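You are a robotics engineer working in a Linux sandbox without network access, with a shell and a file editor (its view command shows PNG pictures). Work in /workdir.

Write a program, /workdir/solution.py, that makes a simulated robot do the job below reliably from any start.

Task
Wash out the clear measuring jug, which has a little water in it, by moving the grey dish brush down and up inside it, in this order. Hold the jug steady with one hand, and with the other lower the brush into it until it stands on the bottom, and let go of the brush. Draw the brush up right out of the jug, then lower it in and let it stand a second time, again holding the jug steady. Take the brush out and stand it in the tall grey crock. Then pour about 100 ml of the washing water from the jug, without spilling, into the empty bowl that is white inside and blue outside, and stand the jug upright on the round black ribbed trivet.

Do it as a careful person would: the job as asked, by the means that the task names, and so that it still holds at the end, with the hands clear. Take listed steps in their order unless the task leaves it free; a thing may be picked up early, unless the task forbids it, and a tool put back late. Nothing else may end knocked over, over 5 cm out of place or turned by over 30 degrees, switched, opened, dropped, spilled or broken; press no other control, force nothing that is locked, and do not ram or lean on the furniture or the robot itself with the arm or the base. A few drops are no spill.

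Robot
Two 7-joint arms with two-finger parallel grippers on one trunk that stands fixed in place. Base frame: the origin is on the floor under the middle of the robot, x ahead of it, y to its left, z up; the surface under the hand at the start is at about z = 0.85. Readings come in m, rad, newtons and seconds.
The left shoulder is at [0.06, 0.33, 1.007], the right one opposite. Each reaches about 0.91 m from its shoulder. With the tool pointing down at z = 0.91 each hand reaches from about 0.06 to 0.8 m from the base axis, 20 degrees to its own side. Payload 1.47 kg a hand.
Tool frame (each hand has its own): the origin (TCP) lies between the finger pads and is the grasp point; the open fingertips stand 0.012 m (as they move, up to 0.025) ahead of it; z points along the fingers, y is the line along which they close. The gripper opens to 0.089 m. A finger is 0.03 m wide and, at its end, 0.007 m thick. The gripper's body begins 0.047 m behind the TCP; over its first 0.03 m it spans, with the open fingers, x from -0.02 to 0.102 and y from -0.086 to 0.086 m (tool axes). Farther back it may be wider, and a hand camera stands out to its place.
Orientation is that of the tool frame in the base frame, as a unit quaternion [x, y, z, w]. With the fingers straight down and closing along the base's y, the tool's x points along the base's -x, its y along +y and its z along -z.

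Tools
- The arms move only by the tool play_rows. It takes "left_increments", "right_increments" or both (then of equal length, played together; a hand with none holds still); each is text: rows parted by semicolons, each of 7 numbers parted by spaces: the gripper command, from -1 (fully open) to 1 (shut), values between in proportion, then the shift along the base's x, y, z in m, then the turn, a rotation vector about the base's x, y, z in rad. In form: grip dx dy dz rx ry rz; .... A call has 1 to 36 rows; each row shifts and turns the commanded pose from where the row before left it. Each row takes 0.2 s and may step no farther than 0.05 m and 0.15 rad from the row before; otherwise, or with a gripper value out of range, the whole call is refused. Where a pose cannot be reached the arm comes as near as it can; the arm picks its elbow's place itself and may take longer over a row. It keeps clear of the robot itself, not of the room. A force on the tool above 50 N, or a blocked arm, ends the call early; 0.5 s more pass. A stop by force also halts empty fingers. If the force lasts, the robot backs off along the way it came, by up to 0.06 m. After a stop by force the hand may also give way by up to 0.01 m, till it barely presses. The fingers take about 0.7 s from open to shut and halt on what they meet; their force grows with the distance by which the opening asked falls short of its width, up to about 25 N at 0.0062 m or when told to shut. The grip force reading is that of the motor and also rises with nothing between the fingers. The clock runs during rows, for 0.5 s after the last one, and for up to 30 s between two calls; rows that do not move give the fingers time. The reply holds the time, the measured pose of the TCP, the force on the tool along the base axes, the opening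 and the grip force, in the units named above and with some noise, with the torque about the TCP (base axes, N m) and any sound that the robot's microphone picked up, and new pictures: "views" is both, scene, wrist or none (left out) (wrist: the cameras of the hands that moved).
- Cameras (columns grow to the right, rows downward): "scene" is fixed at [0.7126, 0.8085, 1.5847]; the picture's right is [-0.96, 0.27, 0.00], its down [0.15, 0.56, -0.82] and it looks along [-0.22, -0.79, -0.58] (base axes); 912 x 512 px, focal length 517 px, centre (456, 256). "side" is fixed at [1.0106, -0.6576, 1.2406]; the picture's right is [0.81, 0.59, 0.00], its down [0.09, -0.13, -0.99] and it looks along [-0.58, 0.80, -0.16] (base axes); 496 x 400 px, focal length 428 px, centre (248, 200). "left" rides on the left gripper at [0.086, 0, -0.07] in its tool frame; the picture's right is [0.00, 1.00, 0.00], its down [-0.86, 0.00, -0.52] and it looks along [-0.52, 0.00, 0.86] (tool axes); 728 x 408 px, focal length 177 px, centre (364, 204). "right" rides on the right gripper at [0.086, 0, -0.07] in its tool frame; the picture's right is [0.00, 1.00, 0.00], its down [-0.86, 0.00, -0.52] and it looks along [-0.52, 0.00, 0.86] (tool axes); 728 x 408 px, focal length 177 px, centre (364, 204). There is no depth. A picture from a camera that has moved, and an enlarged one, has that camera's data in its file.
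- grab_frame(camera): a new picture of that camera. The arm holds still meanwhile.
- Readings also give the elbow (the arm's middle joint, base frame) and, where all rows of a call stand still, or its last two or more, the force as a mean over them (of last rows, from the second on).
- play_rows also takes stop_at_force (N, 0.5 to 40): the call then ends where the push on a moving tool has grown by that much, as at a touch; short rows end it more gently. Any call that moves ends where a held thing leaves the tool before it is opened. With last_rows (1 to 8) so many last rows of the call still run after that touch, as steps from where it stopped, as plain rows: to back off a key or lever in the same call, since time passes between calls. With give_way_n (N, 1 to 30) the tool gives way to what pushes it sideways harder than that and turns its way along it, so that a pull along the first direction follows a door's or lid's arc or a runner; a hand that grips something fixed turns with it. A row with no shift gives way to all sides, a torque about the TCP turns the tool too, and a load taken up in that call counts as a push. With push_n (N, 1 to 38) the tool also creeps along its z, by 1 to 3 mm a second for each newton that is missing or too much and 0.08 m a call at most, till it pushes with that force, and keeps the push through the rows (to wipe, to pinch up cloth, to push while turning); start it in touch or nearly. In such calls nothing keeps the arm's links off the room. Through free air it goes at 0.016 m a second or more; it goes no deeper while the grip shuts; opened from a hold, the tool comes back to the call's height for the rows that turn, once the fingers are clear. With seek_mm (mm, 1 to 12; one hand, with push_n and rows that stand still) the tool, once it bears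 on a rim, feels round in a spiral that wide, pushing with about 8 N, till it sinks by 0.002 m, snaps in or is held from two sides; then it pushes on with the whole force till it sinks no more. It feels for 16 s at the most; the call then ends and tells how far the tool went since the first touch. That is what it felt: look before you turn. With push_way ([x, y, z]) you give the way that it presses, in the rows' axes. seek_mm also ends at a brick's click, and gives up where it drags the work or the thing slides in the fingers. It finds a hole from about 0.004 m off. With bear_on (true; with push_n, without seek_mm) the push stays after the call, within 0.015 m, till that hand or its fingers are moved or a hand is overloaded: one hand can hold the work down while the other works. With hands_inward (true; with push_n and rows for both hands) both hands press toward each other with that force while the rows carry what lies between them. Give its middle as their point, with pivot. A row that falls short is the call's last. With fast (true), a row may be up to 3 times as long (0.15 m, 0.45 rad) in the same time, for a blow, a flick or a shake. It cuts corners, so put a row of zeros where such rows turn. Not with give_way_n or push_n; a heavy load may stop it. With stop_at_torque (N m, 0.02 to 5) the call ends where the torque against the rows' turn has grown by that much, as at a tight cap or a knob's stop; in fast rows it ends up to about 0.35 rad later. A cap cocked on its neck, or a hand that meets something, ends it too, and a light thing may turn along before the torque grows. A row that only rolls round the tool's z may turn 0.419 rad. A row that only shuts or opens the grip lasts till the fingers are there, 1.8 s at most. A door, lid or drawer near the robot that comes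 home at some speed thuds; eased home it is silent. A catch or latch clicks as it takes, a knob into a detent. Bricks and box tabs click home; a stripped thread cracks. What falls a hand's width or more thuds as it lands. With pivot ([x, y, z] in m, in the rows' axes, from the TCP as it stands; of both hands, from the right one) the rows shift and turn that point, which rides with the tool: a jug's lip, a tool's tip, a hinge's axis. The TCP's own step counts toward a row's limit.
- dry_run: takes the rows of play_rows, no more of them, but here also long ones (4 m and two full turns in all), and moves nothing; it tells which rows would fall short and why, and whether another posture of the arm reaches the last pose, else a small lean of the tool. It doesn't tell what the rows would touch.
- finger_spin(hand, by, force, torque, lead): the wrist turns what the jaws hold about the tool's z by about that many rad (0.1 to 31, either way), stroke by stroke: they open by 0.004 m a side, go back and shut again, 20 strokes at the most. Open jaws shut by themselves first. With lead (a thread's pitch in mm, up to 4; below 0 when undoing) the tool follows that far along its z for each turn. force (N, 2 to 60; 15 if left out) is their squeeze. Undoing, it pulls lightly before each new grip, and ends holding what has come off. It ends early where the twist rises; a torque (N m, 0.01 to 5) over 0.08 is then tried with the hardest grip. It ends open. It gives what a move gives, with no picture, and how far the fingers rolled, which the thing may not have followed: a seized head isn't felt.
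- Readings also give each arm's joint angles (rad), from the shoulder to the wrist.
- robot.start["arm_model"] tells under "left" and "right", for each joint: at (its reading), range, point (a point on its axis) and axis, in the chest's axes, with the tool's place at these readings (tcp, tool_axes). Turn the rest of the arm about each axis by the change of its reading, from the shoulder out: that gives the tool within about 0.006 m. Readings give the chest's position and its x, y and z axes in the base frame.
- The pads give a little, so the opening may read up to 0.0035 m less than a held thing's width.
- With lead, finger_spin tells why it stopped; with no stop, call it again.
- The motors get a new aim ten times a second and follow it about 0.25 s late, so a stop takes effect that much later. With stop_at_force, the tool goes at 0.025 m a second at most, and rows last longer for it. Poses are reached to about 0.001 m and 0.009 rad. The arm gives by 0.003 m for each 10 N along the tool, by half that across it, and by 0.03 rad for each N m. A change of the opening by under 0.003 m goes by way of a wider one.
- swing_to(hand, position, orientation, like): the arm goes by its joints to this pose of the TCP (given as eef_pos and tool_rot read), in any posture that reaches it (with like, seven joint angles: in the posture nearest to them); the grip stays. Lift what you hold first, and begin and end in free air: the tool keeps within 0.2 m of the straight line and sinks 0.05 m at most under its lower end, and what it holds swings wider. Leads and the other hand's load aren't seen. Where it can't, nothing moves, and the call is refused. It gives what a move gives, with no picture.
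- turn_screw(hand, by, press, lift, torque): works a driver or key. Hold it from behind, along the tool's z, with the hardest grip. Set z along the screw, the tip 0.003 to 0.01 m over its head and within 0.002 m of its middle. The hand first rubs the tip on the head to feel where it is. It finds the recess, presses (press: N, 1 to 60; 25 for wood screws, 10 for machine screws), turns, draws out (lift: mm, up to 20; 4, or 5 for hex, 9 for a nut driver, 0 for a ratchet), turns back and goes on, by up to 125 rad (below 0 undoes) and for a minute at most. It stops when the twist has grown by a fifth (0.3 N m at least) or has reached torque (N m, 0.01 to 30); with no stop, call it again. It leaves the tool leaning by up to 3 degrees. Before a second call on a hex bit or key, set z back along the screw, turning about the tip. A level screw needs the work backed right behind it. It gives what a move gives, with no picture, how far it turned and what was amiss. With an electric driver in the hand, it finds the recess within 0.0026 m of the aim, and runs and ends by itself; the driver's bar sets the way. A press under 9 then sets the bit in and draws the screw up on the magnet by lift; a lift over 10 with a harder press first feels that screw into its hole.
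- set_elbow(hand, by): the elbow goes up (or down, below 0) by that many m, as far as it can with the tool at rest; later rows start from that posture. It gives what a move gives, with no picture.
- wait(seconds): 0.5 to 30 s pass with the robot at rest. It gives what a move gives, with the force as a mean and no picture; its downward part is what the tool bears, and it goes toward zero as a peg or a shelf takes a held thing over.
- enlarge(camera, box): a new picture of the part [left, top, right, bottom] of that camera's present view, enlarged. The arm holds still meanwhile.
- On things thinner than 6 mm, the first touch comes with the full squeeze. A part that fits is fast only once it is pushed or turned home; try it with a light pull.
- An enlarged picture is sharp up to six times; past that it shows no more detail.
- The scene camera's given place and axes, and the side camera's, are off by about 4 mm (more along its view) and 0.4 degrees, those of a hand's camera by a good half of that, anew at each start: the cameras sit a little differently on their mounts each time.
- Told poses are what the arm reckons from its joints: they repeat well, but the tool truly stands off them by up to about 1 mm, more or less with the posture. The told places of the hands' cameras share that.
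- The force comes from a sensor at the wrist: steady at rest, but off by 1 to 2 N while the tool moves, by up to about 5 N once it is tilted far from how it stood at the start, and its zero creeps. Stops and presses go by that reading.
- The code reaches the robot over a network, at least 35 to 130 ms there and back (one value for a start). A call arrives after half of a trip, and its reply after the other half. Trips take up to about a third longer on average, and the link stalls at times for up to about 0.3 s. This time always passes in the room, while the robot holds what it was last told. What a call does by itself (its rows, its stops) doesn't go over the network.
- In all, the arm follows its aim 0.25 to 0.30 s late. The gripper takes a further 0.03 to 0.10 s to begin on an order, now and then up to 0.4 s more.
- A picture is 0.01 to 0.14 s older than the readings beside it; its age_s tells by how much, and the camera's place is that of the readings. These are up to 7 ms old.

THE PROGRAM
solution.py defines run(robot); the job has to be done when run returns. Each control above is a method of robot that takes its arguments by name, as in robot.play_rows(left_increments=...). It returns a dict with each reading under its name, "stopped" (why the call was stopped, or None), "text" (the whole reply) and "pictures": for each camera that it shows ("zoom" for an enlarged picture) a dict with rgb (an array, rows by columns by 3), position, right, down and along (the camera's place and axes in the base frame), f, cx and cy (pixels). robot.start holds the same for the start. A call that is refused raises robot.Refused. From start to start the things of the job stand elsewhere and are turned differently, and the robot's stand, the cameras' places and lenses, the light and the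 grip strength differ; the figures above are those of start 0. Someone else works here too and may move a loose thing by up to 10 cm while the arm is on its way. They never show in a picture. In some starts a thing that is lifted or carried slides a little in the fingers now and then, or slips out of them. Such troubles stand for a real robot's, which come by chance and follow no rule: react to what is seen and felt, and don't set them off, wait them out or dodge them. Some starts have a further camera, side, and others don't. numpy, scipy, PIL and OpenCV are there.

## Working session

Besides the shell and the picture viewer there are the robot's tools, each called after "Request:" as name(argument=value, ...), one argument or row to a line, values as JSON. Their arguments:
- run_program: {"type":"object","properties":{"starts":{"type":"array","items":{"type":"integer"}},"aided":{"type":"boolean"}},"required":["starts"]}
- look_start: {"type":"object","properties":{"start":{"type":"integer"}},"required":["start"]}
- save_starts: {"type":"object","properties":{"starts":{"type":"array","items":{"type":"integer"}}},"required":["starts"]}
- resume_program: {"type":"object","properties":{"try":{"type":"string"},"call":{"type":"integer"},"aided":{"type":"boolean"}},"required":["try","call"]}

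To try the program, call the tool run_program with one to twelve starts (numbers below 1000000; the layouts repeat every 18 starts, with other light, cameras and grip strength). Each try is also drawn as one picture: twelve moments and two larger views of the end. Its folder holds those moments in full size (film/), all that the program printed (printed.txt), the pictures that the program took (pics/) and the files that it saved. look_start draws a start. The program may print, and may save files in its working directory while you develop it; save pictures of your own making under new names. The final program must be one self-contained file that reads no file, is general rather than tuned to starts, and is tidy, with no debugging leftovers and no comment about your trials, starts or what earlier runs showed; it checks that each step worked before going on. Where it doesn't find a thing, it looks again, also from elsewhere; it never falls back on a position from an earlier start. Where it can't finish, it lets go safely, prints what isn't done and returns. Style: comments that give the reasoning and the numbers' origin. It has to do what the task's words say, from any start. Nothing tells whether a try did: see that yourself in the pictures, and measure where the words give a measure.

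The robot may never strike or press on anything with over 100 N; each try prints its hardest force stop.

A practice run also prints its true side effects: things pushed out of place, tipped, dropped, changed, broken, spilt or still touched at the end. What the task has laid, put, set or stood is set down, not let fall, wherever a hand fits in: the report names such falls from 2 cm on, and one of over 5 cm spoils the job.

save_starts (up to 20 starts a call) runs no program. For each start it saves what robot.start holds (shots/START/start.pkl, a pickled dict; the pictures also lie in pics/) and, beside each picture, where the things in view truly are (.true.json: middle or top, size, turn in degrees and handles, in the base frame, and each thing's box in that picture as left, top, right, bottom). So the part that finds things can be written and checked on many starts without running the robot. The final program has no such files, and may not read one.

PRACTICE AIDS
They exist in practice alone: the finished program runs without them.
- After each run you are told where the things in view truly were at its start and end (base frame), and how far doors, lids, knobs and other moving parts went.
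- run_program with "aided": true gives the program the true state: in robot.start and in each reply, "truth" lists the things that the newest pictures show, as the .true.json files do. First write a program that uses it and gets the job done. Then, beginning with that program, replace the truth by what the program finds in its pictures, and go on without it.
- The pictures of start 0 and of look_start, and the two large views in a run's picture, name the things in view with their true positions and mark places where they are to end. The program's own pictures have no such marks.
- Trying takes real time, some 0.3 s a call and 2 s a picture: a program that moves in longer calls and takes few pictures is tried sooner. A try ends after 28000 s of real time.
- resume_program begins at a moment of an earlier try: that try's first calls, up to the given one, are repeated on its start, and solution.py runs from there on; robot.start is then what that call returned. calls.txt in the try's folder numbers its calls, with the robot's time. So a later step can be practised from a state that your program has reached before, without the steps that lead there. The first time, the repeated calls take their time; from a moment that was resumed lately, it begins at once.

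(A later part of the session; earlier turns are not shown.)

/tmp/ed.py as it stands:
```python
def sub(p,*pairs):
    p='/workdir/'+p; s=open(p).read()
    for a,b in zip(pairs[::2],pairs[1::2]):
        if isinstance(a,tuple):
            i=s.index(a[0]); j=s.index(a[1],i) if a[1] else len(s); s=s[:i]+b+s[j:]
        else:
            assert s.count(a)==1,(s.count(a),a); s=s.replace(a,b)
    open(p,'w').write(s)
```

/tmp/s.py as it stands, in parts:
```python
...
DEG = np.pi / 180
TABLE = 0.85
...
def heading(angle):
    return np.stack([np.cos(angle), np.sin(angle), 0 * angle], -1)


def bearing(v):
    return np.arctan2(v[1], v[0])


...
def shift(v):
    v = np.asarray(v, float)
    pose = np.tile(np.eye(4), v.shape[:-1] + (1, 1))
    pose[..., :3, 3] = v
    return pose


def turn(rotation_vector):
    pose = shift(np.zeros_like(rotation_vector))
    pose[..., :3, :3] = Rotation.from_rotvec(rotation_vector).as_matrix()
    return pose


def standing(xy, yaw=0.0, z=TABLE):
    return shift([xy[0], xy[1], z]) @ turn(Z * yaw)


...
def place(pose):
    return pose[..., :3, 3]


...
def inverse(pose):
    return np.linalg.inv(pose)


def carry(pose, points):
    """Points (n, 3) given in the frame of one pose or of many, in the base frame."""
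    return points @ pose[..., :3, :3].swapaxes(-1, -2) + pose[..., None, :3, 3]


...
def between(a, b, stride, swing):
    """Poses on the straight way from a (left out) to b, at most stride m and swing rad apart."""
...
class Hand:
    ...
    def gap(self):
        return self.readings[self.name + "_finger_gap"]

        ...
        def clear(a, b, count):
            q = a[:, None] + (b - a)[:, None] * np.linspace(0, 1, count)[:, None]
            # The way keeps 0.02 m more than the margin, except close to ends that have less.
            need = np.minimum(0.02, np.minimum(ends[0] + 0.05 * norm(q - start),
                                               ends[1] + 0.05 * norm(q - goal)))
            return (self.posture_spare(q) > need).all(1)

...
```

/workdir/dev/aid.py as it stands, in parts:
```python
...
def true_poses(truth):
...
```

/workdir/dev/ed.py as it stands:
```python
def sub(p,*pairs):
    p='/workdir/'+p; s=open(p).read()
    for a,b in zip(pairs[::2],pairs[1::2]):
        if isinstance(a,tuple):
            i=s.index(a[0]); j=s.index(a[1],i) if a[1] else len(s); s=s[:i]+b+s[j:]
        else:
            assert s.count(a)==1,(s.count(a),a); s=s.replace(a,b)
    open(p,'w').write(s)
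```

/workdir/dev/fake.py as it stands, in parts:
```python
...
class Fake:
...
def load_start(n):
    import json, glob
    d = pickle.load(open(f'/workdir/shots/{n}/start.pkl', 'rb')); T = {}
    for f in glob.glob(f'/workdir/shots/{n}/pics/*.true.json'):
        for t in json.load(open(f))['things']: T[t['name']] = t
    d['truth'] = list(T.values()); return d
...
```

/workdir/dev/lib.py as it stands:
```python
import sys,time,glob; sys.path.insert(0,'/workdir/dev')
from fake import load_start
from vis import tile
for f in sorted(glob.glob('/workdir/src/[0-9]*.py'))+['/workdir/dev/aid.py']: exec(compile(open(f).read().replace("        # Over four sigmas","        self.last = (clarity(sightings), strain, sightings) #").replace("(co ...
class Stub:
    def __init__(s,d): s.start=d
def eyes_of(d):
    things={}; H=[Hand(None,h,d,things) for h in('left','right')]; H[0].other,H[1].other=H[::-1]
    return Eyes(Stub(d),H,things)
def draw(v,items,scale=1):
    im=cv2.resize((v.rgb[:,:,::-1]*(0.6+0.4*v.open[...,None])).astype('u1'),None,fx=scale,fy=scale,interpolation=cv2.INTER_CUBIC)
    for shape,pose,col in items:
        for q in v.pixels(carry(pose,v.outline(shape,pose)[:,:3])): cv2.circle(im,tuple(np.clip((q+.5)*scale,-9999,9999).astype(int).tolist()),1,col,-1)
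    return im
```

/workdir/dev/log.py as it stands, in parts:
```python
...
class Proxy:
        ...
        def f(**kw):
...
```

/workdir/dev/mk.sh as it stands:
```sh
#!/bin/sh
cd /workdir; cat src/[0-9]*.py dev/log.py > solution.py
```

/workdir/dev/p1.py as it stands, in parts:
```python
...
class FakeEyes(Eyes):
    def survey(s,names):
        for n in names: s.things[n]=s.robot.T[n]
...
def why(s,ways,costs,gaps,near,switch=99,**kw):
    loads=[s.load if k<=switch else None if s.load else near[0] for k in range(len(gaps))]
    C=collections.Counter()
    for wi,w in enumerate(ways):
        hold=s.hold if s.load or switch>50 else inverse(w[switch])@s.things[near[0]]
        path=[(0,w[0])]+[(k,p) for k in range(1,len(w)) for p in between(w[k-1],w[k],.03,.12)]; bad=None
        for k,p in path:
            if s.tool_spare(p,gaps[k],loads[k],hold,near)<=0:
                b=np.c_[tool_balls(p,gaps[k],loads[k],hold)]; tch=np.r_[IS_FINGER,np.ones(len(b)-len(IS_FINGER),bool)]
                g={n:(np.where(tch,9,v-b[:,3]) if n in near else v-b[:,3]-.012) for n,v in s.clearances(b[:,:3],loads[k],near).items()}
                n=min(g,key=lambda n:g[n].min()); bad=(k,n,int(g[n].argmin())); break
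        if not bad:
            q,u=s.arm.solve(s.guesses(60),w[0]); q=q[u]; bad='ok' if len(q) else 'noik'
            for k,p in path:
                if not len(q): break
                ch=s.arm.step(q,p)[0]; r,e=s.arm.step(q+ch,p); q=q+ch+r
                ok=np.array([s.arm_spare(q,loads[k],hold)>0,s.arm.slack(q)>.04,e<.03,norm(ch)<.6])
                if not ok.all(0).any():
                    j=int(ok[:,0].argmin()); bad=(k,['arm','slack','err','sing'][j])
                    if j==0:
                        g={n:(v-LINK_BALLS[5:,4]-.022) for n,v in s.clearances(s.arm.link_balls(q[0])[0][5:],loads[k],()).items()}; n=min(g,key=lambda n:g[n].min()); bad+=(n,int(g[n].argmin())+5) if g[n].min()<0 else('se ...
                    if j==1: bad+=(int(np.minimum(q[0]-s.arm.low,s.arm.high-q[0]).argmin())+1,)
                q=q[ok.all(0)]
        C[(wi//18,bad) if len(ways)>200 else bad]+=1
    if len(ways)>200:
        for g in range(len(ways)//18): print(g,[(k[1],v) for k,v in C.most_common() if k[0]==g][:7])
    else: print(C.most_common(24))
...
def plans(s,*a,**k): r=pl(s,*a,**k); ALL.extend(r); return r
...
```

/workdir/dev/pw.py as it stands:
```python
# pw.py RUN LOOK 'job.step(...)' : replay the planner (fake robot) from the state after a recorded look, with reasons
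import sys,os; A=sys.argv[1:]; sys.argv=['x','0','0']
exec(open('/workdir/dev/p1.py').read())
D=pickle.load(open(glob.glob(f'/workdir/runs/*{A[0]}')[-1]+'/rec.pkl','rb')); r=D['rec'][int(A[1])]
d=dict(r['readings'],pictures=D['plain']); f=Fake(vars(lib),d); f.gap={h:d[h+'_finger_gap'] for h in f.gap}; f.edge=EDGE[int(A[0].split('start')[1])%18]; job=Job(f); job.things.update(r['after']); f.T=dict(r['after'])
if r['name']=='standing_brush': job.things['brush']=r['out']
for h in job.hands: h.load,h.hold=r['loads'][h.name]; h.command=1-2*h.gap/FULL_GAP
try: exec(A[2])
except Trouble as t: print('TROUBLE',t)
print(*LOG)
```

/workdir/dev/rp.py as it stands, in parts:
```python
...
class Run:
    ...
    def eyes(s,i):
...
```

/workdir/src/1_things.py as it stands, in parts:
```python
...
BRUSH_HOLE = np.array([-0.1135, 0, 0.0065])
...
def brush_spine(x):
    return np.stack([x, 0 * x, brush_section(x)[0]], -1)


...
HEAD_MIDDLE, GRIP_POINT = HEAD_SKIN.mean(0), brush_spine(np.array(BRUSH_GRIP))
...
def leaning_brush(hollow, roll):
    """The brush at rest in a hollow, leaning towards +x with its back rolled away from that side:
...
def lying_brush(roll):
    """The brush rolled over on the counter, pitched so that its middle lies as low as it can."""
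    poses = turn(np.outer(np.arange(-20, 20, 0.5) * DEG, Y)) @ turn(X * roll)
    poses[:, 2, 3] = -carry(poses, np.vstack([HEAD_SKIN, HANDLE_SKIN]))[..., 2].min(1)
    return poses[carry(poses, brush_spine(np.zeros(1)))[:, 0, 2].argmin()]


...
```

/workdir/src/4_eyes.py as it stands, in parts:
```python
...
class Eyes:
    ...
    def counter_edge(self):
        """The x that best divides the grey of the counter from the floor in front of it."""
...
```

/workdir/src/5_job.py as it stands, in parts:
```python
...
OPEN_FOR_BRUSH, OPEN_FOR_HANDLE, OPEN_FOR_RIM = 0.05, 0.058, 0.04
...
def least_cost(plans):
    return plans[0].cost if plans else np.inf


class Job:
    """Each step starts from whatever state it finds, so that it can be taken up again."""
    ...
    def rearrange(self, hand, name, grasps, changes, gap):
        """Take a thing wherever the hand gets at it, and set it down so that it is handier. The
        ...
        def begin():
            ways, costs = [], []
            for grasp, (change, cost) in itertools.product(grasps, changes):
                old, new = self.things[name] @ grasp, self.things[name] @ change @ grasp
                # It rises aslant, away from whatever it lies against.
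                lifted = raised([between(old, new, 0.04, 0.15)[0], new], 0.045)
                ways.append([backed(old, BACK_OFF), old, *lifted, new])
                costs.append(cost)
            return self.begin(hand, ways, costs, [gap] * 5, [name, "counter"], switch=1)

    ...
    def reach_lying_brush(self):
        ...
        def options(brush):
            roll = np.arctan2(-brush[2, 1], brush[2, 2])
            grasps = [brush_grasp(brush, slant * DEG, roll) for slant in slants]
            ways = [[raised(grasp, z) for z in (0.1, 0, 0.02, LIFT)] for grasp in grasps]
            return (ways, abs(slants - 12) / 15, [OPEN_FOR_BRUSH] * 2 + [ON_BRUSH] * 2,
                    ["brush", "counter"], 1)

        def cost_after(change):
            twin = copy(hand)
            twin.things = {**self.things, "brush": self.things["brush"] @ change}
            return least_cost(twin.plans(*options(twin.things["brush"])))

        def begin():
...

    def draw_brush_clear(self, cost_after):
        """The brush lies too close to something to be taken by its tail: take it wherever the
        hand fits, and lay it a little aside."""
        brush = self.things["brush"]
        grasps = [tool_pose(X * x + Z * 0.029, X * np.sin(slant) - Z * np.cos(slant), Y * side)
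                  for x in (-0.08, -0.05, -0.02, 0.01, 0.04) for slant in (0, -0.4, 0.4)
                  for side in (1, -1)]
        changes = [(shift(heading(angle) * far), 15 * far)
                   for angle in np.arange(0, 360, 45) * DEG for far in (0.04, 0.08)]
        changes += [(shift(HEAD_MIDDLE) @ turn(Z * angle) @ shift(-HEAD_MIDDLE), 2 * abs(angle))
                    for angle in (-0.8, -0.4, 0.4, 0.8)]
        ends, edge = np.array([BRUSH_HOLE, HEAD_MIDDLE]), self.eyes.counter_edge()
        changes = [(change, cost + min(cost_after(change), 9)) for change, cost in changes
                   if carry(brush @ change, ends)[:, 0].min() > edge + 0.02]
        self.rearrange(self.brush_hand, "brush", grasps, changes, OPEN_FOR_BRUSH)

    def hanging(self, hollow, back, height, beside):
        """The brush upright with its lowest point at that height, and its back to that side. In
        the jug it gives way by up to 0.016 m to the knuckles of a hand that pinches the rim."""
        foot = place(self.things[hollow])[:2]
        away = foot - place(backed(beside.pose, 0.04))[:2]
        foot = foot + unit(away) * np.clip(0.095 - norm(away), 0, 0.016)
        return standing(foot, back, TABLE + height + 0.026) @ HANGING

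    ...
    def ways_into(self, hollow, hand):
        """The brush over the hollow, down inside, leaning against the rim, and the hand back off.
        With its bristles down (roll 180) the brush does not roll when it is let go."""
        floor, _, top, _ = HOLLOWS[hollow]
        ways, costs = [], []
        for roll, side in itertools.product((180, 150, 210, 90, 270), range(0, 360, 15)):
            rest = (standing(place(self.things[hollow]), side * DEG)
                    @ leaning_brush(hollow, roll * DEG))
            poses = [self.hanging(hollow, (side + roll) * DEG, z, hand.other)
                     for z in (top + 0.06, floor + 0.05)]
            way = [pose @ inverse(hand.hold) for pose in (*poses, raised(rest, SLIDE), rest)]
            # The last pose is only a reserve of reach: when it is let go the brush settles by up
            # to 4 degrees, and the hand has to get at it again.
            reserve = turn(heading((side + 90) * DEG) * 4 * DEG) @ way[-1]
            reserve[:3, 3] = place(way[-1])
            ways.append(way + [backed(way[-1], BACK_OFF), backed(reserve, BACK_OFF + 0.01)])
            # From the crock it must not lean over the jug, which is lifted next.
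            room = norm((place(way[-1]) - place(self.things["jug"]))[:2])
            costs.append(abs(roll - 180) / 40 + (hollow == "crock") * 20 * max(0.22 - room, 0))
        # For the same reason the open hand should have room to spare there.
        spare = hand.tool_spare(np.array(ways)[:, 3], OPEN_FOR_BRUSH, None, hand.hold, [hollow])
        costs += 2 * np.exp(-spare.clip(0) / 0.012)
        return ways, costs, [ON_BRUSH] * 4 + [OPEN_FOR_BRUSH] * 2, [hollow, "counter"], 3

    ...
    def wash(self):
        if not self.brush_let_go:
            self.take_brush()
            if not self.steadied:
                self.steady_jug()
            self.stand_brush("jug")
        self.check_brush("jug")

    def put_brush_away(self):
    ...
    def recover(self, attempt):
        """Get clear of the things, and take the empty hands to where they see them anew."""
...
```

```bash
cd /workdir/dev; export OMP_NUM_THREADS=1; python3 - <<'E'
from ed import sub
sub('src/5_job.py',
('    def draw_brush_clear','    def hanging(self'),
'''    def draw_brush_clear(self, cost_after):
        """The brush lies too close to something to be taken by its tail: take it wherever the
        hand fits, and lay it a little aside, with both of its ends still on the counter."""
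        brush, edge = self.things["brush"], self.eyes.counter_edge()
        spots = carry(brush, brush_spine(np.arange(-0.08, 0.05, 0.03)))
        # The fingertips stay 0.003 m above the counter.
        grasps = [inverse(brush) @ standing(spot, bearing(brush[:3, 0]), TABLE + height)
                  @ turn(Y * (np.pi + slant)) @ turn(Z * flip) for spot in spots
                  for slant, height in ((0, 0.028), (0.4, 0.032), (-0.4, 0.032))
                  for flip in (0, np.pi)]
        ends = carry(brush, np.array([BRUSH_HOLE, HEAD_MIDDLE]))
        moves = [(shift(heading(angle) * far), 15 * far)
                 for angle in np.arange(0, 360, 45) * DEG for far in (0.04, 0.08)]
        moves += [(shift(ends[1]) @ turn(Z * angle) @ shift(-ends[1]), 2 * abs(angle))
                  for angle in (-0.8, -0.4, 0.4, 0.8)]
        changes = [(inverse(brush) @ move @ brush, cost + min(cost_after(move @ brush), 9))
                   for move, cost in moves if carry(move, ends)[:, 0].min() > edge + 0.025]
        self.rearrange(self.brush_hand, "brush", grasps, changes, OPEN_FOR_BRUSH)

''',
'''        def cost_after(change):
            twin = copy(hand)
            twin.things = {**self.things, "brush": self.things["brush"] @ change}
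            return least_cost(twin.plans(*options(twin.things["brush"])))
''','''        def cost_at(brush):
            twin = copy(hand)
            twin.things = {**self.things, "brush": brush}
            return least_cost(twin.plans(*options(brush)))
''')
s=open('../src/5_job.py').read().replace('cost_after','cost_at'); open('../src/5_job.py','w').write(s)
E
(timeout 570 python3 p2.py brush 0 9 10 > /tmp/a0.txt 2>&1 &  timeout 570 python3 p2.py brush 9 18 10 > /tmp/a1.txt 2>&1; wait); cut -c1-130 /tmp/a0.txt /tmp/a1.txt | sed 's/the right hand cannot get to the//';  python3 pw.py 028_start141 4 'job.reach_lying_brush()'
```

```text
2 0 jug 0.003 FAIL  brush cpu=1 reach_ly: rearrang:352/11.1 reach_ly:
5 9 jug 0.022 FAIL  brush cpu=1 reach_ly: rearrang:
Counter({'ok': 58, 'ok rearr': 30, 'FAIL rearr': 2})
13 8 jug 0.008 FAIL  brush cpu=1 reach_ly: rearrang:
15 4 bowl 0.007 FAIL  brush cpu=0 reach_ly: rearrang:
Counter({'ok': 59, 'ok rearr': 29, 'FAIL rearr': 2})
reach_ly: rearrang:229/6.3
```

```bash
cd /workdir/dev; export OMP_NUM_THREADS=1; (G=.2 timeout 570 python3 p2.py jug 0 18 4 > /tmp/a0.txt 2>&1 &  (for k in crock bowl trivet; do G=.2 timeout 190 python3 p2.py $k 0 18 1; done) > /tmp/a1.txt 2>&1; wait); cut -c1-130 /tmp/a0.txt /tmp/a1.txt
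```

```text
1 1 brush 0.004 FAIL stand the brush in the jug: the right hand cannot get to the brush. cpu=3
5 1 crock 0.005 FAIL pour 100 ml into the bowl: the left hand cannot get to the jug. cpu=7
Counter({'ok': 61, 'ok rearr': 9, 'FAIL rearr': 2})
Counter({'ok': 15, 'ok rearr': 3})
Counter({'ok': 14, 'ok rearr': 4})
Counter({'ok': 15, 'ok rearr': 2})
```

```bash
cd /workdir/dev; export OMP_NUM_THREADS=1; sed -i 's/if len(ways)>200/if 200<len(ways)<240/g' p1.py; WHY=1 J=4 python3 p2.py brush 15 16 | cut -c1-700;  WHY=1 J=9 python3 p2.py brush 5 6 | cut -c1-700; WHY=rearrange python3 pw.py 028_start141 4 'job.reach_lying_brush()' | cut -c1-700; for d in "0.004,0.004,0" "0,0.006,0" "0.006,0,0" "0.008,0.008,0"; do python3 pw.py 028_start141 4 "job.things['brush']=shift([$d])@job.things['brush']; job.reach_lying_brush()"; done
```

```text
[((1, 'bowl', 14), 4)]
[((2, 'bowl', 15), 120), ((0, 'bowl', 14), 24), ((0, 'bowl', 7), 24), ((1, 'brush', 0), 24), ((1, 'bowl', 0), 16), ((1, 'bowl', 14), 8), ((1, 'bowl', 7), 8), ((1, 'bowl', 11), 8), ((1, 'bowl', 5), 8)]
15 4 bowl 0.007 FAIL the right hand cannot get to the brush cpu=1 reach_ly: rearrang:
Counter({'FAIL rearr': 1})
[((0, 'jug', 12), 3), ((0, 'jug', 13), 1)]
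[((0, 'jug', 11), 240), ((0, 'jug', 5), 240), ((1, 'jug', 11), 40), ((1, 'jug', 5), 40), ((1, 'arm', 'crock', 17), 15), ((2, 'jug', 5), 6), ((2, 'crock', 9), 4), ((2, 'jug', 11), 4), ((2, 'jug', 18), 4), ((2, 'crock', 3), 4), ((2, 'jug', 0), 2), ((3, 'crock', 0), 1)]
5 9 jug 0.022 FAIL the right hand cannot get to the brush cpu=3 reach_ly: rearrang:
Counter({'FAIL rearr': 1})
[((1, 'bowl', 14), 4)]
[((2, 'bowl', 15), 120), ((0, 'bowl', 14), 24), ((0, 'bowl', 7), 24), ((1, 'brush', 0), 24), ((1, 'bowl', 0), 16), ((1, 'bowl', 14), 8), ((1, 'bowl', 7), 8), ((1, 'bowl', 11), 8), ((1, 'bowl', 5), 8)]
reach_ly: rearrang:229/6.3
TROUBLE the right hand cannot get to the brush
reach_ly: rearrang:
TROUBLE the right hand cannot get to the brush
reach_ly: rearrang:
TROUBLE the right hand cannot get to the brush
reach_ly: rearrang:
reach_ly: rearrang:295/4.1
```

```bash
cd /workdir/dev; export OMP_NUM_THREADS=1; python3 - <<'E'
from ed import sub
sub('src/5_job.py',
"between(old, new, 0.04, 0.15)[0]","between(old, new, 0.045, 0.25)[0]",
"for angle in np.arange(0, 360, 45) * DEG for far in (0.04, 0.08)]","for angle in np.arange(0, 360, 30) * DEG for far in (0.04, 0.08)]",
'''        brush, edge = self.things["brush"], self.eyes.counter_edge()
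''','''        brush = self.things["brush"]
''',
'''        changes = [(inverse(brush) @ move''','''        front = min(self.eyes.counter_edge() + 0.025, ends[:, 0].min() - 0.001)
        changes = [(inverse(brush) @ move''',
"> edge + 0.025]","> front]")
E
for d in "0,0,0" "0.004,0.004,0" "0,0.006,0" "0.006,0,0" "0.008,0.008,0"; do python3 pw.py 028_start141 4 "job.things['brush']=shift([$d])@job.things['brush']; job.reach_lying_brush()"; done
(timeout 500 python3 p2.py brush 0 9 10 > /tmp/a0.txt 2>&1 &  timeout 500 python3 p2.py brush 9 18 10 > /tmp/a1.txt 2>&1; wait); cut -c1-130 /tmp/a0.txt /tmp/a1.txt | sed 's/the right hand cannot get to the//'; grep -v '^   \(swing\|off\)' ../runs/028_start138/log.txt | grep -v swing_to | cut -c1-150 | awk '/^126.7/{f=1} f' | head -14
```

```text
reach_ly: rearrang:297/3.0
reach_ly: rearrang:297/3.5
reach_ly: rearrang:297/3.4
reach_ly: rearrang:297/3.3
reach_ly: rearrang:297/4.1
5 9 jug 0.022 FAIL  brush cpu=1 reach_ly: rearrang:
Counter({'ok': 58, 'ok rearr': 31, 'FAIL rearr': 1})
13 8 jug 0.008 FAIL  brush cpu=1 reach_ly: rearrang:
Counter({'ok': 59, 'ok rearr': 30, 'FAIL rearr': 1})
126.7 play_rows put_brush_away>take_brush>move gaps 0.0065 0.0 F [-0.4, 0.1, 0.5] [-0.8, 1.3, 1.0] stopped in row 15 (right hand): the held thing left
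128.1 play_rows recover>set_gap gaps 0.0065 0.0299 F [0.2, -0.2, 0.4] [-0.2, 1.2, -0.4]  
129.1 play_rows recover>back_off>move gaps 0.0065 0.0299 F [0.2, -0.3, 0.0] [-0.2, 1.5, -0.3]  
   look 11 standing_brush ['jug'] ['scene', 'left', 'right'] 2.4s pose
149.2 play_rows put_brush_away>take_brush>set_gap gaps 0.0065 0.0499 F [0.4, -0.2, 0.1] [0.1, -0.1, 0.1]  
150.5 play_rows recover>set_gap gaps 0.0065 0.058 F [0.0, 0.1, 0.4] [0.1, -0.1, 0.1]  
152.1 play_rows recover>park>move gaps 0.0065 0.058 F [-0.1, 0.1, 0.6] [0.1, 0.1, -0.2]  
153.5 play_rows recover>set_gap gaps 0.0359 0.058 F [-0.1, 0.4, -0.3] [0.1, 0.0, 0.2]  
154.8 play_rows recover>back_off>move gaps 0.0359 0.058 F [0.2, 0.2, -0.3] [0.1, -0.1, -0.1]  
   look 12 standing_brush ['jug'] ['scene', 'left', 'right'] 2.4s pose
162.6 play_rows put_brush_away>take_brush>set_gap gaps 0.0359 0.0499 F [0.5, -0.1, -0.1] [0.0, 0.0, 0.0]  
   look 13 standing_brush ['jug'] ['scene', 'left', 'right'] 2.3s pose
182.4 play_rows put_brush_away>take_brush>reach_standing_brush>feel_way_to>move gaps 0.0359 0.0499 F [0.2, 0.3, -0.5] [-0.2, 1.7, -0.4]  
183.8 play_rows put_brush_away>take_brush>take>grip>set_gap gaps 0.0359 0.0252 F [0.1, 0.3, -0.5] [-0.3, 1.6, -0.3]  
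```

```bash
cd /workdir/dev; export OMP_NUM_THREADS=1; cat > p3.py <<'E'
# p3.py A B n : brush has fallen into the jug anyhow (or onto the counter with FALL=1); take it and stand it again
import sys; A=sys.argv[1:]; sys.argv=['x','0','0']
exec(open('/workdir/dev/p1.py').read())
C=collections.Counter()
for n in range(int(A[0]),int(A[1])):
  for j in (map(int,os.environ['J'].split()) if 'J' in os.environ else range(int(A[2]))):
    d=load_start(n); f=Fake(vars(lib),d); f.edge=EDGE[n%18]; T=true_poses(d['truth']); rng=np.random.default_rng([n,j]); LOG.clear(); t=time.process_time()
    for m in('crock','bowl','trivet'): T[m]=standing(place(T[m]))
    side,roll=rng.integers(0,360),rng.choice([0,90,135,180,180,225,270])
    if 'FALL' in os.environ: roll=rng.choice([0,65,95,125,180,235,265,295]); side=rng.integers(-25,25); T['brush']=T['brush']@turn(Z*side*DEG)@lying_brush(roll*DEG)
    else: T['brush']=standing(place(T['jug']),side*DEG)@leaning_brush('jug',roll*DEG)
    f.T=T; f.closed=lambda h: .0245 if h=='right' else .008 if f.gap[h]<.01 or abs(f.gap[h]-.04)<.003 else .022
    try: job=Job(f); job.survey(); job.recover(2); job.wash(); job.put_brush_away(); r='ok'
    except Trouble as e: r='FAIL '+str(e)
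    C[r]+=1
    if r!='ok': print(n,j,side,roll,r[-22:],*LOG[-2:],flush=True)
print(C)
E
(timeout 570 python3 p3.py 0 9 8 > /tmp/a0.txt 2>&1 &  timeout 570 python3 p3.py 9 18 8 > /tmp/a1.txt 2>&1; wait); cut -c1-130 /tmp/a0.txt /tmp/a1.txt
```

```text
Counter({'ok': 72})
15 4 213 180 fell short of its goal reach_st:110/2.5 reach_st:110/2.4
16 3 264 0  cannot get to the jug steady_j:0/0.3 steady_j:
Counter({'ok': 70, 'FAIL the right hand fell short of its goal': 1, 'FAIL the left hand cannot get to the jug': 1})
```

```bash
cd /workdir/dev; export OMP_NUM_THREADS=1; export FALL=1; (timeout 570 python3 p3.py 0 9 8 > /tmp/a0.txt 2>&1 &  timeout 570 python3 p3.py 9 18 8 > /tmp/a1.txt 2>&1; wait); cut -c1-130 /tmp/a0.txt /tmp/a1.txt
```

```text
Counter({'ok': 72})
13 0 17 265 annot get to the brush reach_ly: rearrang:
16 0 -4 265  cannot get to the jug steady_j:0/0.3 steady_j:
16 3 12 180  cannot get to the jug steady_j:0/0.2 steady_j:
16 4 -12 235  cannot get to the jug steady_j:0/0.3 steady_j:
16 5 23 180  cannot get to the jug steady_j:0/0.2 steady_j:
16 6 -21 180  cannot get to the jug steady_j:4/1.4 steady_j:
16 7 -18 265  cannot get to the jug steady_j:0/0.3 steady_j:
Counter({'ok': 65, 'FAIL the left hand cannot get to the jug': 6, 'FAIL the right hand cannot get to the brush': 1})
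```

```bash
cd /workdir/dev; export OMP_NUM_THREADS=1; sed -i 's/product((180, 150, 210, 90, 270), range/product((180, 150, 210, 90, 270, 0), range/' ../src/5_job.py; (FALL=1 timeout 570 python3 p3.py 16 17 8 > /tmp/a0.txt 2>&1 &  timeout 570 python3 p3.py 16 17 8 > /tmp/a1.txt 2>&1; wait); cut -c1-130 /tmp/a0.txt /tmp/a1.txt; (python3 p1.py 0 18 > /tmp/a0.txt &  python3 p1.py 18 36 > /tmp/a1.txt; wait); cat /tmp/a[01].txt | grep -c ' ok '; grep -h Trying /tmp/a[01].txt; sh mk.sh
```

```text
16 0 -4 265  cannot get to the jug steady_j:0/0.3 steady_j:
16 3 12 180  cannot get to the jug steady_j:0/0.2 steady_j:
16 5 23 180  cannot get to the jug steady_j:0/0.2 steady_j:
16 6 -21 180  cannot get to the jug steady_j:4/1.4 steady_j:
16 7 -18 265  cannot get to the jug steady_j:0/0.3 steady_j:
Counter({'FAIL the left hand cannot get to the jug': 5, 'ok': 3})
16 3 264 0  cannot get to the jug steady_j:0/0.3 steady_j:
Counter({'ok': 7, 'FAIL the left hand cannot get to the jug': 1})
36
```

Request:
run_program(
  starts=[141,143,144,145,146,147,148,149,150,151,152,154],
  aided=true,
)

```text
start 141: the program ran to its end; ended at 277 s after 202 calls; force stops 0; side effects: none; picture: runs/029_start141/film.png
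truly, at the start (base frame, m): measuring jug middle [0.546, -0.023, 0.922], turned 88.0 degrees; dish brush middle [0.332, -0.072, 0.87], turned -59.0 degrees; utensil crock middle [0.606, -0.271, 0.93], turned -69.0 degrees; cereal bowl middle [0.32, 0.183, 0.884], turned 55.0 degrees; trivet top [0.586, 0.213, 0.868], turned -175.0 degrees
truly, at the end (base frame, m): measuring jug middle [0.584, 0.227, 0.94], turned 104.0 degrees; dish brush middle [0.617, -0.292, 0.977], turned 120.0 degrees; utensil crock middle [0.606, -0.271, 0.93], turned -69.0 degrees; cereal bowl middle [0.32, 0.183, 0.884], turned 55.0 degrees; trivet top [0.586, 0.213, 0.868], turned -175.0 degrees
truly, parts that move: left hot plate heat dial turns from 210 (shut) to 0 (open) degrees: 210 at the start, 210 to 210 on the way, 210 at the end
Done: the bowl holds about 102 ml.
real 1038 s, cpu 52 s

start 143: the program ran to its end; ended at 287 s after 218 calls; force stops 0; side effects: none; picture: runs/029_start143/film.png
truly, at the start (base frame, m): measuring jug middle [0.592, 0.079, 0.922], turned -22.0 degrees; dish brush middle [0.456, -0.174, 0.87], turned -85.0 degrees; utensil crock middle [0.652, -0.138, 0.93], turned 90.0 degrees; cereal bowl middle [0.372, 0.121, 0.884], turned 95.0 degrees; trivet top [0.847, 0.139, 0.868], turned 114.0 degrees
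truly, at the end (base frame, m): measuring jug middle [0.832, 0.14, 0.94], turned 164.0 degrees; dish brush middle [0.671, -0.128, 0.976], turned -149.0 degrees; utensil crock middle [0.652, -0.138, 0.93], turned 90.0 degrees; cereal bowl middle [0.372, 0.121, 0.884], turned 95.0 degrees; trivet top [0.847, 0.139, 0.868], turned 114.0 degrees
Trying to stand the brush in the jug: stopped in row 10 (right hand): the force on the tool changed by as much as was asked; the commanded pose now lies on the row's line, as far along as the tool got.
Done: the bowl holds about 95 ml.
real 953 s, cpu 56 s

start 144: the program ran to its end; ended at 253 s after 184 calls; force stops 0; side effects: none; picture: runs/029_start144/film.png
truly, at the start (base frame, m): measuring jug middle [0.5, 0.108, 0.922], turned 22.0 degrees; dish brush middle [0.36, -0.149, 0.87], turned 95.0 degrees; utensil crock middle [0.647, -0.206, 0.93], turned -36.0 degrees; cereal bowl middle [0.415, 0.343, 0.884], turned 108.0 degrees; trivet top [0.791, 0.246, 0.868], turned 66.0 degrees
truly, at the end (base frame, m): measuring jug middle [0.78, 0.255, 0.94], turned 135.0 degrees; dish brush middle [0.658, -0.188, 0.976], turned -119.0 degrees; utensil crock middle [0.647, -0.206, 0.93], turned -36.0 degrees; cereal bowl middle [0.415, 0.343, 0.884], turned 108.0 degrees; trivet top [0.791, 0.246, 0.868], turned 66.0 degrees
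truly, parts that move: left hot plate heat dial turns from 210 (shut) to 0 (open) degrees: 210 at the start, 210 to 210 on the way, 210 at the end
Done: the bowl holds about 96 ml.
real 902 s, cpu 46 s

start 145: the program ran to its end; ended at 261 s after 201 calls; force stops 0; side effects: none; picture: runs/029_start145/film.png
truly, at the start (base frame, m): measuring jug middle [0.457, 0.065, 0.922], turned 82.0 degrees; dish brush middle [0.323, 0.018, 0.87], turned -96.0 degrees; utensil crock middle [0.511, -0.145, 0.93], turned 20.0 degrees; cereal bowl middle [0.323, 0.373, 0.884], turned -87.0 degrees; trivet top [0.675, 0.228, 0.868], turned 50.0 degrees
truly, at the end (base frame, m): measuring jug middle [0.667, 0.241, 0.94], turned 121.0 degrees; dish brush middle [0.522, -0.166, 0.977], turned 120.0 degrees; utensil crock middle [0.511, -0.145, 0.93], turned 20.0 degrees; cereal bowl middle [0.323, 0.373, 0.884], turned -87.0 degrees; trivet top [0.675, 0.228, 0.868], turned 50.0 degrees
Done: the bowl holds about 102 ml.
real 1038 s, cpu 51 s

start 146: the program ran to its end; ended at 293 s after 219 calls; force stops 0; side effects: none; picture: runs/029_start146/film.png
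truly, at the start (base frame, m): measuring jug middle [0.521, 0.037, 0.922], turned 179.0 degrees; dish brush middle [0.441, -0.163, 0.87], turned -111.0 degrees; utensil crock middle [0.639, -0.131, 0.93], turned -130.0 degrees; cereal bowl middle [0.567, 0.266, 0.884], turned 81.0 degrees; trivet top [0.821, 0.179, 0.868], turned 164.0 degrees
truly, at the end (base frame, m): measuring jug middle [0.807, 0.185, 0.94], turned 166.0 degrees; dish brush middle [0.658, -0.146, 0.977], turned 150.0 degrees; utensil crock middle [0.639, -0.131, 0.93], turned -130.0 degrees; cereal bowl middle [0.567, 0.266, 0.884], turned 81.0 degrees; trivet top [0.821, 0.179, 0.868], turned 164.0 degrees
truly, parts that move: left hot plate heat dial turns from 210 (shut) to 0 (open) degrees: 210 at the start, 210 to 210 on the way, 210 at the end
Done: the bowl holds about 98 ml.
real 1079 s, cpu 64 s

start 147: the program ran to its end; ended at 246 s after 187 calls; force stops 0; side effects: none; picture: runs/029_start147/film.png
truly, at the start (base frame, m): measuring jug middle [0.553, 0.144, 0.922], turned 89.0 degrees; dish brush middle [0.403, -0.129, 0.87], turned -77.0 degrees; utensil crock middle [0.639, -0.154, 0.93], turned 158.0 degrees; cereal bowl middle [0.467, 0.468, 0.884], turned 23.0 degrees; trivet top [0.787, 0.141, 0.868], turned -179.0 degrees
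truly, at the end (base frame, m): measuring jug middle [0.771, 0.145, 0.94], turned 165.0 degrees; dish brush middle [0.655, -0.171, 0.977], turned 135.0 degrees; utensil crock middle [0.639, -0.154, 0.93], turned 158.0 degrees; cereal bowl middle [0.467, 0.468, 0.884], turned 23.0 degrees; trivet top [0.787, 0.141, 0.868], turned -179.0 degrees
Done: the bowl holds about 97 ml.
real 908 s, cpu 47 s

start 148: the program ran to its end; ended at 241 s after 182 calls; force stops 0; side effects: none; picture: runs/029_start148/film.png
truly, at the start (base frame, m): measuring jug middle [0.437, 0.176, 0.922], turned -165.0 degrees; dish brush middle [0.412, -0.212, 0.87], turned 155.0 degrees; utensil crock middle [0.654, -0.136, 0.93], turned -54.0 degrees; cereal bowl middle [0.449, 0.412, 0.884], turned -91.0 degrees; trivet top [0.854, 0.259, 0.868], turned -101.0 degrees
truly, at the end (base frame, m): measuring jug middle [0.84, 0.264, 0.94], turned 178.0 degrees; dish brush middle [0.664, -0.118, 0.976], turned -121.0 degrees; utensil crock middle [0.654, -0.136, 0.93], turned -54.0 degrees; cereal bowl middle [0.449, 0.412, 0.884], turned -91.0 degrees; trivet top [0.854, 0.259, 0.868], turned -101.0 degrees
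Done: the bowl holds about 97 ml.
real 886 s, cpu 47 s

start 149: the program ran to its end; ended at 250 s after 193 calls; force stops 0; side effects: none; picture: runs/029_start149/film.png
truly, at the start (base frame, m): measuring jug middle [0.55, 0.065, 0.922], turned 90.0 degrees; dish brush middle [0.394, 0.006, 0.87], turned -64.0 degrees; utensil crock middle [0.651, -0.123, 0.93], turned 52.0 degrees; cereal bowl middle [0.48, 0.46, 0.884], turned -33.0 degrees; trivet top [0.762, 0.246, 0.868], turned 150.0 degrees
truly, at the end (base frame, m): measuring jug middle [0.752, 0.257, 0.94], turned 134.0 degrees; dish brush middle [0.671, -0.134, 0.976], turned 150.0 degrees; utensil crock middle [0.651, -0.123, 0.93], turned 52.0 degrees; cereal bowl middle [0.48, 0.46, 0.884], turned -33.0 degrees; trivet top [0.762, 0.246, 0.868], turned 150.0 degrees
truly, parts that move: left hot plate heat dial turns from 210 (shut) to 0 (open) degrees: 210 at the start, 210 to 210 on the way, 210 at the end
Done: the bowl holds about 98 ml.
real 938 s, cpu 49 s

start 150: the program ran to its end; ended at 275 s after 181 calls; force stops 0; side effects: none; picture: runs/029_start150/film.png
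truly, at the start (base frame, m): measuring jug middle [0.486, 0.01, 0.922], turned -8.0 degrees; dish brush middle [0.446, -0.253, 0.87], turned 82.0 degrees; utensil crock middle [0.664, -0.169, 0.93], turned 108.0 degrees; cereal bowl middle [0.407, 0.375, 0.884], turned -116.0 degrees; trivet top [0.829, 0.171, 0.868], turned 51.0 degrees
truly, at the end (base frame, m): measuring jug middle [0.815, 0.158, 0.94], turned -106.0 degrees; dish brush middle [0.681, -0.155, 0.976], turned -135.0 degrees; utensil crock middle [0.664, -0.169, 0.93], turned 108.0 degrees; cereal bowl middle [0.407, 0.375, 0.884], turned -116.0 degrees; trivet top [0.829, 0.171, 0.868], turned 51.0 degrees
Done: the bowl holds about 103 ml.
real 960 s, cpu 47 s

start 151: the program ran to its end; ended at 304 s after 214 calls; force stops 0; side effects: none; picture: runs/029_start151/film.png
truly, at the start (base frame, m): measuring jug middle [0.355, 0.133, 0.922], turned -44.0 degrees; dish brush middle [0.286, -0.147, 0.87], turned 92.0 degrees; utensil crock middle [0.543, -0.212, 0.93], turned 121.0 degrees; cereal bowl middle [0.344, 0.471, 0.884], turned 1.0 degrees; trivet top [0.821, 0.28, 0.868], turned 0.0 degrees
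truly, at the end (base frame, m): measuring jug middle [0.807, 0.284, 0.94], turned 165.0 degrees; dish brush middle [0.538, -0.19, 0.977], turned -75.0 degrees; utensil crock middle [0.543, -0.212, 0.93], turned 121.0 degrees; cereal bowl middle [0.344, 0.471, 0.884], turned 1.0 degrees; trivet top [0.821, 0.28, 0.868], turned 0.0 degrees
Done: the bowl holds about 97 ml.
real 1074 s, cpu 56 s

start 152: the program ran to its end; ended at 275 s after 203 calls; force stops 0; side effects: none; picture: runs/029_start152/film.png
truly, at the start (base frame, m): measuring jug middle [0.578, 0.199, 0.922], turned 173.0 degrees; dish brush middle [0.384, 0.025, 0.87], turned -94.0 degrees; utensil crock middle [0.611, -0.139, 0.93], turned -109.0 degrees; cereal bowl middle [0.367, 0.532, 0.884], turned 52.0 degrees; trivet top [0.82, 0.28, 0.868], turned -1.0 degrees
truly, at the end (base frame, m): measuring jug middle [0.806, 0.277, 0.94], turned -166.0 degrees; dish brush middle [0.623, -0.119, 0.977], turned -119.0 degrees; utensil crock middle [0.611, -0.139, 0.93], turned -109.0 degrees; cereal bowl middle [0.367, 0.532, 0.884], turned 52.0 degrees; trivet top [0.82, 0.28, 0.868], turned -1.0 degrees
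Done: the bowl holds about 100 ml.
real 997 s, cpu 53 s

start 154: the program ran to its end; ended at 269 s after 194 calls; force stops 0; side effects: none; picture: runs/029_start154/film.png
truly, at the start (base frame, m): measuring jug middle [0.45, -0.034, 0.922], turned 174.0 degrees; dish brush middle [0.352, -0.261, 0.87], turned 112.0 degrees; utensil crock middle [0.674, -0.144, 0.93], turned 86.0 degrees; cereal bowl middle [0.442, 0.176, 0.884], turned -163.0 degrees; trivet top [0.718, 0.253, 0.868], turned 23.0 degrees
truly, at the end (base frame, m): measuring jug middle [0.704, 0.254, 0.94], turned 179.0 degrees; dish brush middle [0.685, -0.125, 0.976], turned -120.0 degrees; utensil crock middle [0.674, -0.144, 0.93], turned 86.0 degrees; cereal bowl middle [0.442, 0.176, 0.884], turned -163.0 degrees; trivet top [0.718, 0.253, 0.868], turned 23.0 degrees
Done: the bowl holds about 105 ml.
real 983 s, cpu 53 s
```

```bash
cd /workdir; sed -i 's/product((180, 150, 210, 90, 270, 0), range/product((180, 150, 210, 90, 270), range/' src/5_job.py; grep -c draw_brush runs/029*/log.txt | tr '\n' ' '; cat dev/res.py; grep draw_brush runs/029*/log.txt | cut -c1-190 | head -20
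```

```text
runs/029_start141/log.txt:0 runs/029_start143/log.txt:0 runs/029_start144/log.txt:0 runs/029_start145/log.txt:0 runs/029_start146/log.txt:10 runs/029_start147/log.txt:0 runs/029_start148/log.txt:0 runs/029_start149/log.txt:0 runs/029_start150/log.txt:0 runs/029_start151/log.txt:0 runs/029_start152/log.txt:0 runs/029_start154/log.txt:0 # res.py RUN LOOK BODYFILE : build a solution.py for resume_program, with the job's state as after that look
import pickle,sys,glob,base64,numpy as np
D=pickle.load(open(f'/workdir/runs/{sys.argv[1]}/rec.pkl','rb')); k=int(sys.argv[2]); r=D['rec'][k]; n=D['rec'][min(k+1,len(D['rec'])-1)]
S=dict(readings={k:v for k,v in r['readings'].items() if k!='truth'},things=r['after'],mounts=n['mounts'],cov=n['state']['covariance'],loads=r['loads'],plain={c:{**p,'rgb':p['rgb'].shape} for c,p in D['plain'].items()})
src=''.join(open(f).read() for f in sorted(glob.glob('/workdir/src/[0-9]*.py')))
src+=f'''
import pickle,base64
np.set_printoptions(precision=3,suppress=True,linewidth=200)
S=pickle.loads(base64.b64decode({base64.b64encode(pickle.dumps(S))!r}))
class Px:
    def __init__(s,r): s.r=r; s.start={{**S['readings'],**r.start,'pictures':{{c:{{**p,'rgb':np.zeros(p['rgb'],'u1')}} for c,p in S['plain'].items()}}}}
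    def __getattr__(s,k): return getattr(s.r,k)
def run(robot):
    job=Job(robot); job.things.update(S['things']); job.origins=dict(S['things']); job.eyes.mounts=S['mounts']; job.eyes.covariance=S['cov']
    for h in job.hands: h.load,h.hold=S['loads'][h.name]; h.command=1 if h.readings[h.name+'_finger_force']>10 else 1-2*h.gap/FULL_GAP
    L,R=job.hands
    def do(*steps):
        for step in steps:
            for attempt in range(TRIES):
                try:
                    if attempt: job.recover(attempt)
                    step(); break
                except Trouble as t: print(step.__name__,t)
    def truth(n,cam='scene'): return [t for t in robot.grab_frame(camera=cam)['truth'] if n in t['name']][0]
'''+''.join('    '+l for l in open(sys.argv[3]))
src+=open('/workdir/dev/log.py').read()+'\n_r2=run\ndef run(robot): _r2(Px(robot))\n'
open('/workdir/solution.py','w').write(src)
runs/029_start146/log.txt:14.7 swing_to draw_brush_clear>rearrange>travel gaps 0.0889 0.0499 F [-0.4, 0.1, -0.1] [0.0, 0.0, 0.0]  
runs/029_start146/log.txt:16.1 swing_to draw_brush_clear>rearrange>travel gaps 0.0889 0.0499 F [-0.2, 0.0, -0.3] [-0.1, 0.2, 0.1]  
runs/029_start146/log.txt:17.5 swing_to draw_brush_clear>rearrange>travel gaps 0.0889 0.0499 F [0.0, -0.1, -0.1] [-0.2, -0.1, 0.1]  
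runs/029_start146/log.txt:19.8 play_rows take_brush>reach_lying_brush>draw_brush_clear>rearrange>close_in>move gaps 0.0889 0.0499 F [-0.1, -0.2, 0.1] [0.1, 0.1, -0.2]  
runs/029_start146/log.txt:23.2 play_rows reach_lying_brush>draw_brush_clear>rearrange>close_in>feel_way_to>move gaps 0.0889 0.0499 F [0.0, 0.1, -0.2] [0.1, 0.1, 0.2]  
runs/029_start146/log.txt:26.0 play_rows reach_lying_brush>draw_brush_clear>rearrange>take>grip>set_gap gaps 0.0889 0.0191 F [-0.1, 0.1, -0.1] [-0.5, 0.1, -0.1]  
runs/029_start146/log.txt:29.2 play_rows wash>take_brush>reach_lying_brush>draw_brush_clear>rearrange>move gaps 0.0889 0.0191 F [-0.1, -0.2, -0.1] [-0.4, 0.2, -0.6]  
runs/029_start146/log.txt:30.8 play_rows take_brush>reach_lying_brush>draw_brush_clear>rearrange>touch_down>move gaps 0.0889 0.0191 F [-0.1, -0.2, 0.3] [-0.3, 0.3, 0.9]  
runs/029_start146/log.txt:32.2 play_rows take_brush>reach_lying_brush>draw_brush_clear>rearrange>let_go>set_gap gaps 0.0889 0.0499 F [0.0, -0.1, 0.2] [-0.1, 0.2, 0.2]  
runs/029_start146/log.txt:33.5 play_rows take_brush>reach_lying_brush>draw_brush_clear>rearrange>back_off>move gaps 0.0889 0.0499 F [-0.2, -0.1, 0.2] [-0.1, 0.0, 0.3]  
```

```bash
cd /workdir; grep -n 'look 3' -B3 runs/028_start141/log.txt | cut -c1-100; sed -n 28,40p runs/028_start141/calls.txt | cut -c1-90; cd dev; printf 'do(job.wash)\nprint(truth("brush"))\n' > b1.py; python3 res.py 028_start141 3 b1.py
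```

```text
35-31.4 swing_to recover>park>travel gaps 0.0888 0.0579 F [0.4, 0.0, -0.3] [-0.2, -0.2, -0.3]  
36-32.8 play_rows recover>set_gap gaps 0.0579 0.0579 F [0.1, 0.3, -0.3] [-0.2, -0.2, -0.1]  
37-34.3 play_rows recover>park>move gaps 0.0579 0.0579 F [0.2, 0.0, -0.2] [0.0, -0.3, 0.1]  
38:   look 3 locate ['brush'] ['scene', 'left', 'right'] 1.1s None
28 37.1 s play_rows
29 38.6 s play_rows
30 40.0 s play_rows
31 41.7 s play_rows
32 43.0 s swing_to
33 44.4 s swing_to
34 44.5 s enlarge
35 44.7 s enlarge
36 44.9 s enlarge
37 47.2 s play_rows
38 49.1 s swing_to
39 50.4 s swing_to
40 51.8 s play_rows
```

```bash
cd /workdir; sed -n 22,28p runs/028_start141/calls.txt | cut -c1-90
```

```text
22 31.4 s swing_to
23 32.8 s play_rows
24 34.3 s play_rows
25 34.5 s enlarge
26 34.7 s enlarge
27 34.8 s enlarge
28 37.1 s play_rows
```

Request:
resume_program(
  try="028_start141",
  call=24,
  aided=true,
)

```text
start 141: the program ran to its end; ended at 145 s after 73 calls; force stops 0; side effects: measuring jug is still touched; picture: runs/030_start141/film.png
truly, at the start (base frame, m): measuring jug middle [0.546, -0.023, 0.922], turned 88.0 degrees; dish brush middle [0.332, -0.072, 0.87], turned -59.0 degrees; utensil crock middle [0.606, -0.271, 0.93], turned -69.0 degrees; cereal bowl middle [0.32, 0.183, 0.884], turned 55.0 degrees; trivet top [0.586, 0.213, 0.868], turned -175.0 degrees
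truly, at the end (base frame, m): measuring jug middle [0.546, -0.024, 0.922], turned 89.0 degrees; dish brush middle [0.569, -0.05, 0.968], turned 150.0 degrees; utensil crock middle [0.606, -0.271, 0.93], turned -69.0 degrees; cereal bowl middle [0.32, 0.183, 0.884], turned 55.0 degrees; trivet top [0.586, 0.213, 0.868], turned -175.0 degrees; trivet middle [0.586, 0.213, 0.859], turned -175.0 degrees; wooden bowl middle [0.78, -0.15, 0.882], turned -90.0 degrees
{'name': 'dish brush', 'centre': [0.569, -0.05, 0.968], 'size': [0.25, 0.05, 0.039], 'yaw': 150.0, 'tilt': 59, 'foot_top_z': [0.849, 1.087], 'handles': [[0.603, -0.07, 1.021]]}
real 209 s, cpu 31 s
```

```bash
cd /workdir; cat src/[0-9]*.py > /tmp/s.py; python3 - <<'E'
import ast,re,collections,tokenize,io
s=open('/tmp/s.py').read()
names=collections.Counter(t.string for t in tokenize.generate_tokens(io.StringIO(s).readline) if t.type==tokenize.NAME)
T=ast.parse(s); D=set()
for n in ast.walk(T):
    if isinstance(n,(ast.FunctionDef,ast.ClassDef)): D.add(n.name)
    if isinstance(n,ast.Name) and isinstance(n.ctx,ast.Store): D.add(n.id)
    if isinstance(n,ast.Attribute) and isinstance(n.ctx,ast.Store): D.add(n.attr)
print('once:',[d for d in D if names[d]<2])
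for f in ast.walk(T):
    if isinstance(f,ast.FunctionDef):
        L={n.id for n in ast.walk(f) if isinstance(n,ast.Name) and isinstance(n.ctx,ast.Load)}
        S={n.id for n in ast.walk(f) if isinstance(n,ast.Name) and isinstance(n.ctx,ast.Store)}|{a.arg for a in f.args.args}
        u=S-L-{'_','self','eye'}
        if u: print(f.name,u)
E
awk 'length>100 {print FILENAME":"FNR}' src/*.py; grep -n -i 'start\b\|trial\| run\b\|runs\|earlier\|debug\|truth' /tmp/s.py | grep '#\|"""' | cut -c1-140; sed -n '/def reach_lying_brush/,/def hanging/p' src/5_job.py
```

```text
once: ['run', 'BRISK']
272:    """The jug's measured capacity when tilted. At 86 degrees its wall is level and it runs dry."""
329:    """Kinematics from robot.start["arm_model"], for many postures at once."""
526:        near. start is the only posture to try."""
854:    """Both edges of a bar that runs in the x-z plane, with elliptic sections of these half axes."""
1455:        first makes room: it waits 0.3 m to its own side of where they start."""
    def reach_lying_brush(self):
        hand = self.brush_hand
        # At 10 degrees the pads' edges lie along the rising handle, which gives the best hold.
        slants = np.array([10, 20, 0, 30])

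        def options(brush):
            roll = np.arctan2(-brush[2, 1], brush[2, 2])
            grasps = [brush_grasp(brush, slant * DEG, roll) for slant in slants]
            ways = [[raised(grasp, z) for z in (0.1, 0, 0.02, LIFT)] for grasp in grasps]
            return (ways, abs(slants - 12) / 15, [OPEN_FOR_BRUSH] * 2 + [ON_BRUSH] * 2,
                    ["brush", "counter"], 1)

        def cost_at(brush):
            twin = copy(hand)
            twin.things = {**self.things, "brush": brush}
            return least_cost(twin.plans(*options(brush)))

        def begin():
            return self.begin(hand, *options(self.things["brush"]))

        try:
            way = self.approach(hand, "brush", begin)
        except NoWay:
            self.draw_brush_clear(cost_at)
            way = self.approach(hand, "brush", begin)
        self.close_in(hand, "brush", *way[:2])
        return way

    def draw_brush_clear(self, cost_at):
        """The brush lies too close to something to be taken by its tail: take it wherever the
        hand fits, and lay it a little aside, with both of its ends still on the counter."""
        brush = self.things["brush"]
        spots = carry(brush, brush_spine(np.arange(-0.08, 0.05, 0.03)))
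        # The fingertips stay 0.003 m above the counter.
        grasps = [inverse(brush) @ standing(spot, bearing(brush[:3, 0]), TABLE + height)
                  @ turn(Y * (np.pi + slant)) @ turn(Z * flip) for spot in spots
                  for slant, height in ((0, 0.028), (0.4, 0.032), (-0.4, 0.032))
                  for flip in (0, np.pi)]
        ends = carry(brush, np.array([BRUSH_HOLE, HEAD_MIDDLE]))
        moves = [(shift(heading(angle) * far), 15 * far)
                 for angle in np.arange(0, 360, 30) * DEG for far in (0.04, 0.08)]
        moves += [(shift(ends[1]) @ turn(Z * angle) @ shift(-ends[1]), 2 * abs(angle))
                  for angle in (-0.8, -0.4, 0.4, 0.8)]
        front = min(self.eyes.counter_edge() + 0.025, ends[:, 0].min() - 0.001)
        changes = [(inverse(brush) @ move @ brush, cost + min(cost_at(move @ brush), 9))
                   for move, cost in moves if carry(move, ends)[:, 0].min() > front]
        self.rearrange(self.brush_hand, "brush", grasps, changes, OPEN_FOR_BRUSH)

    def hanging(self, hollow, back, height, beside):
```

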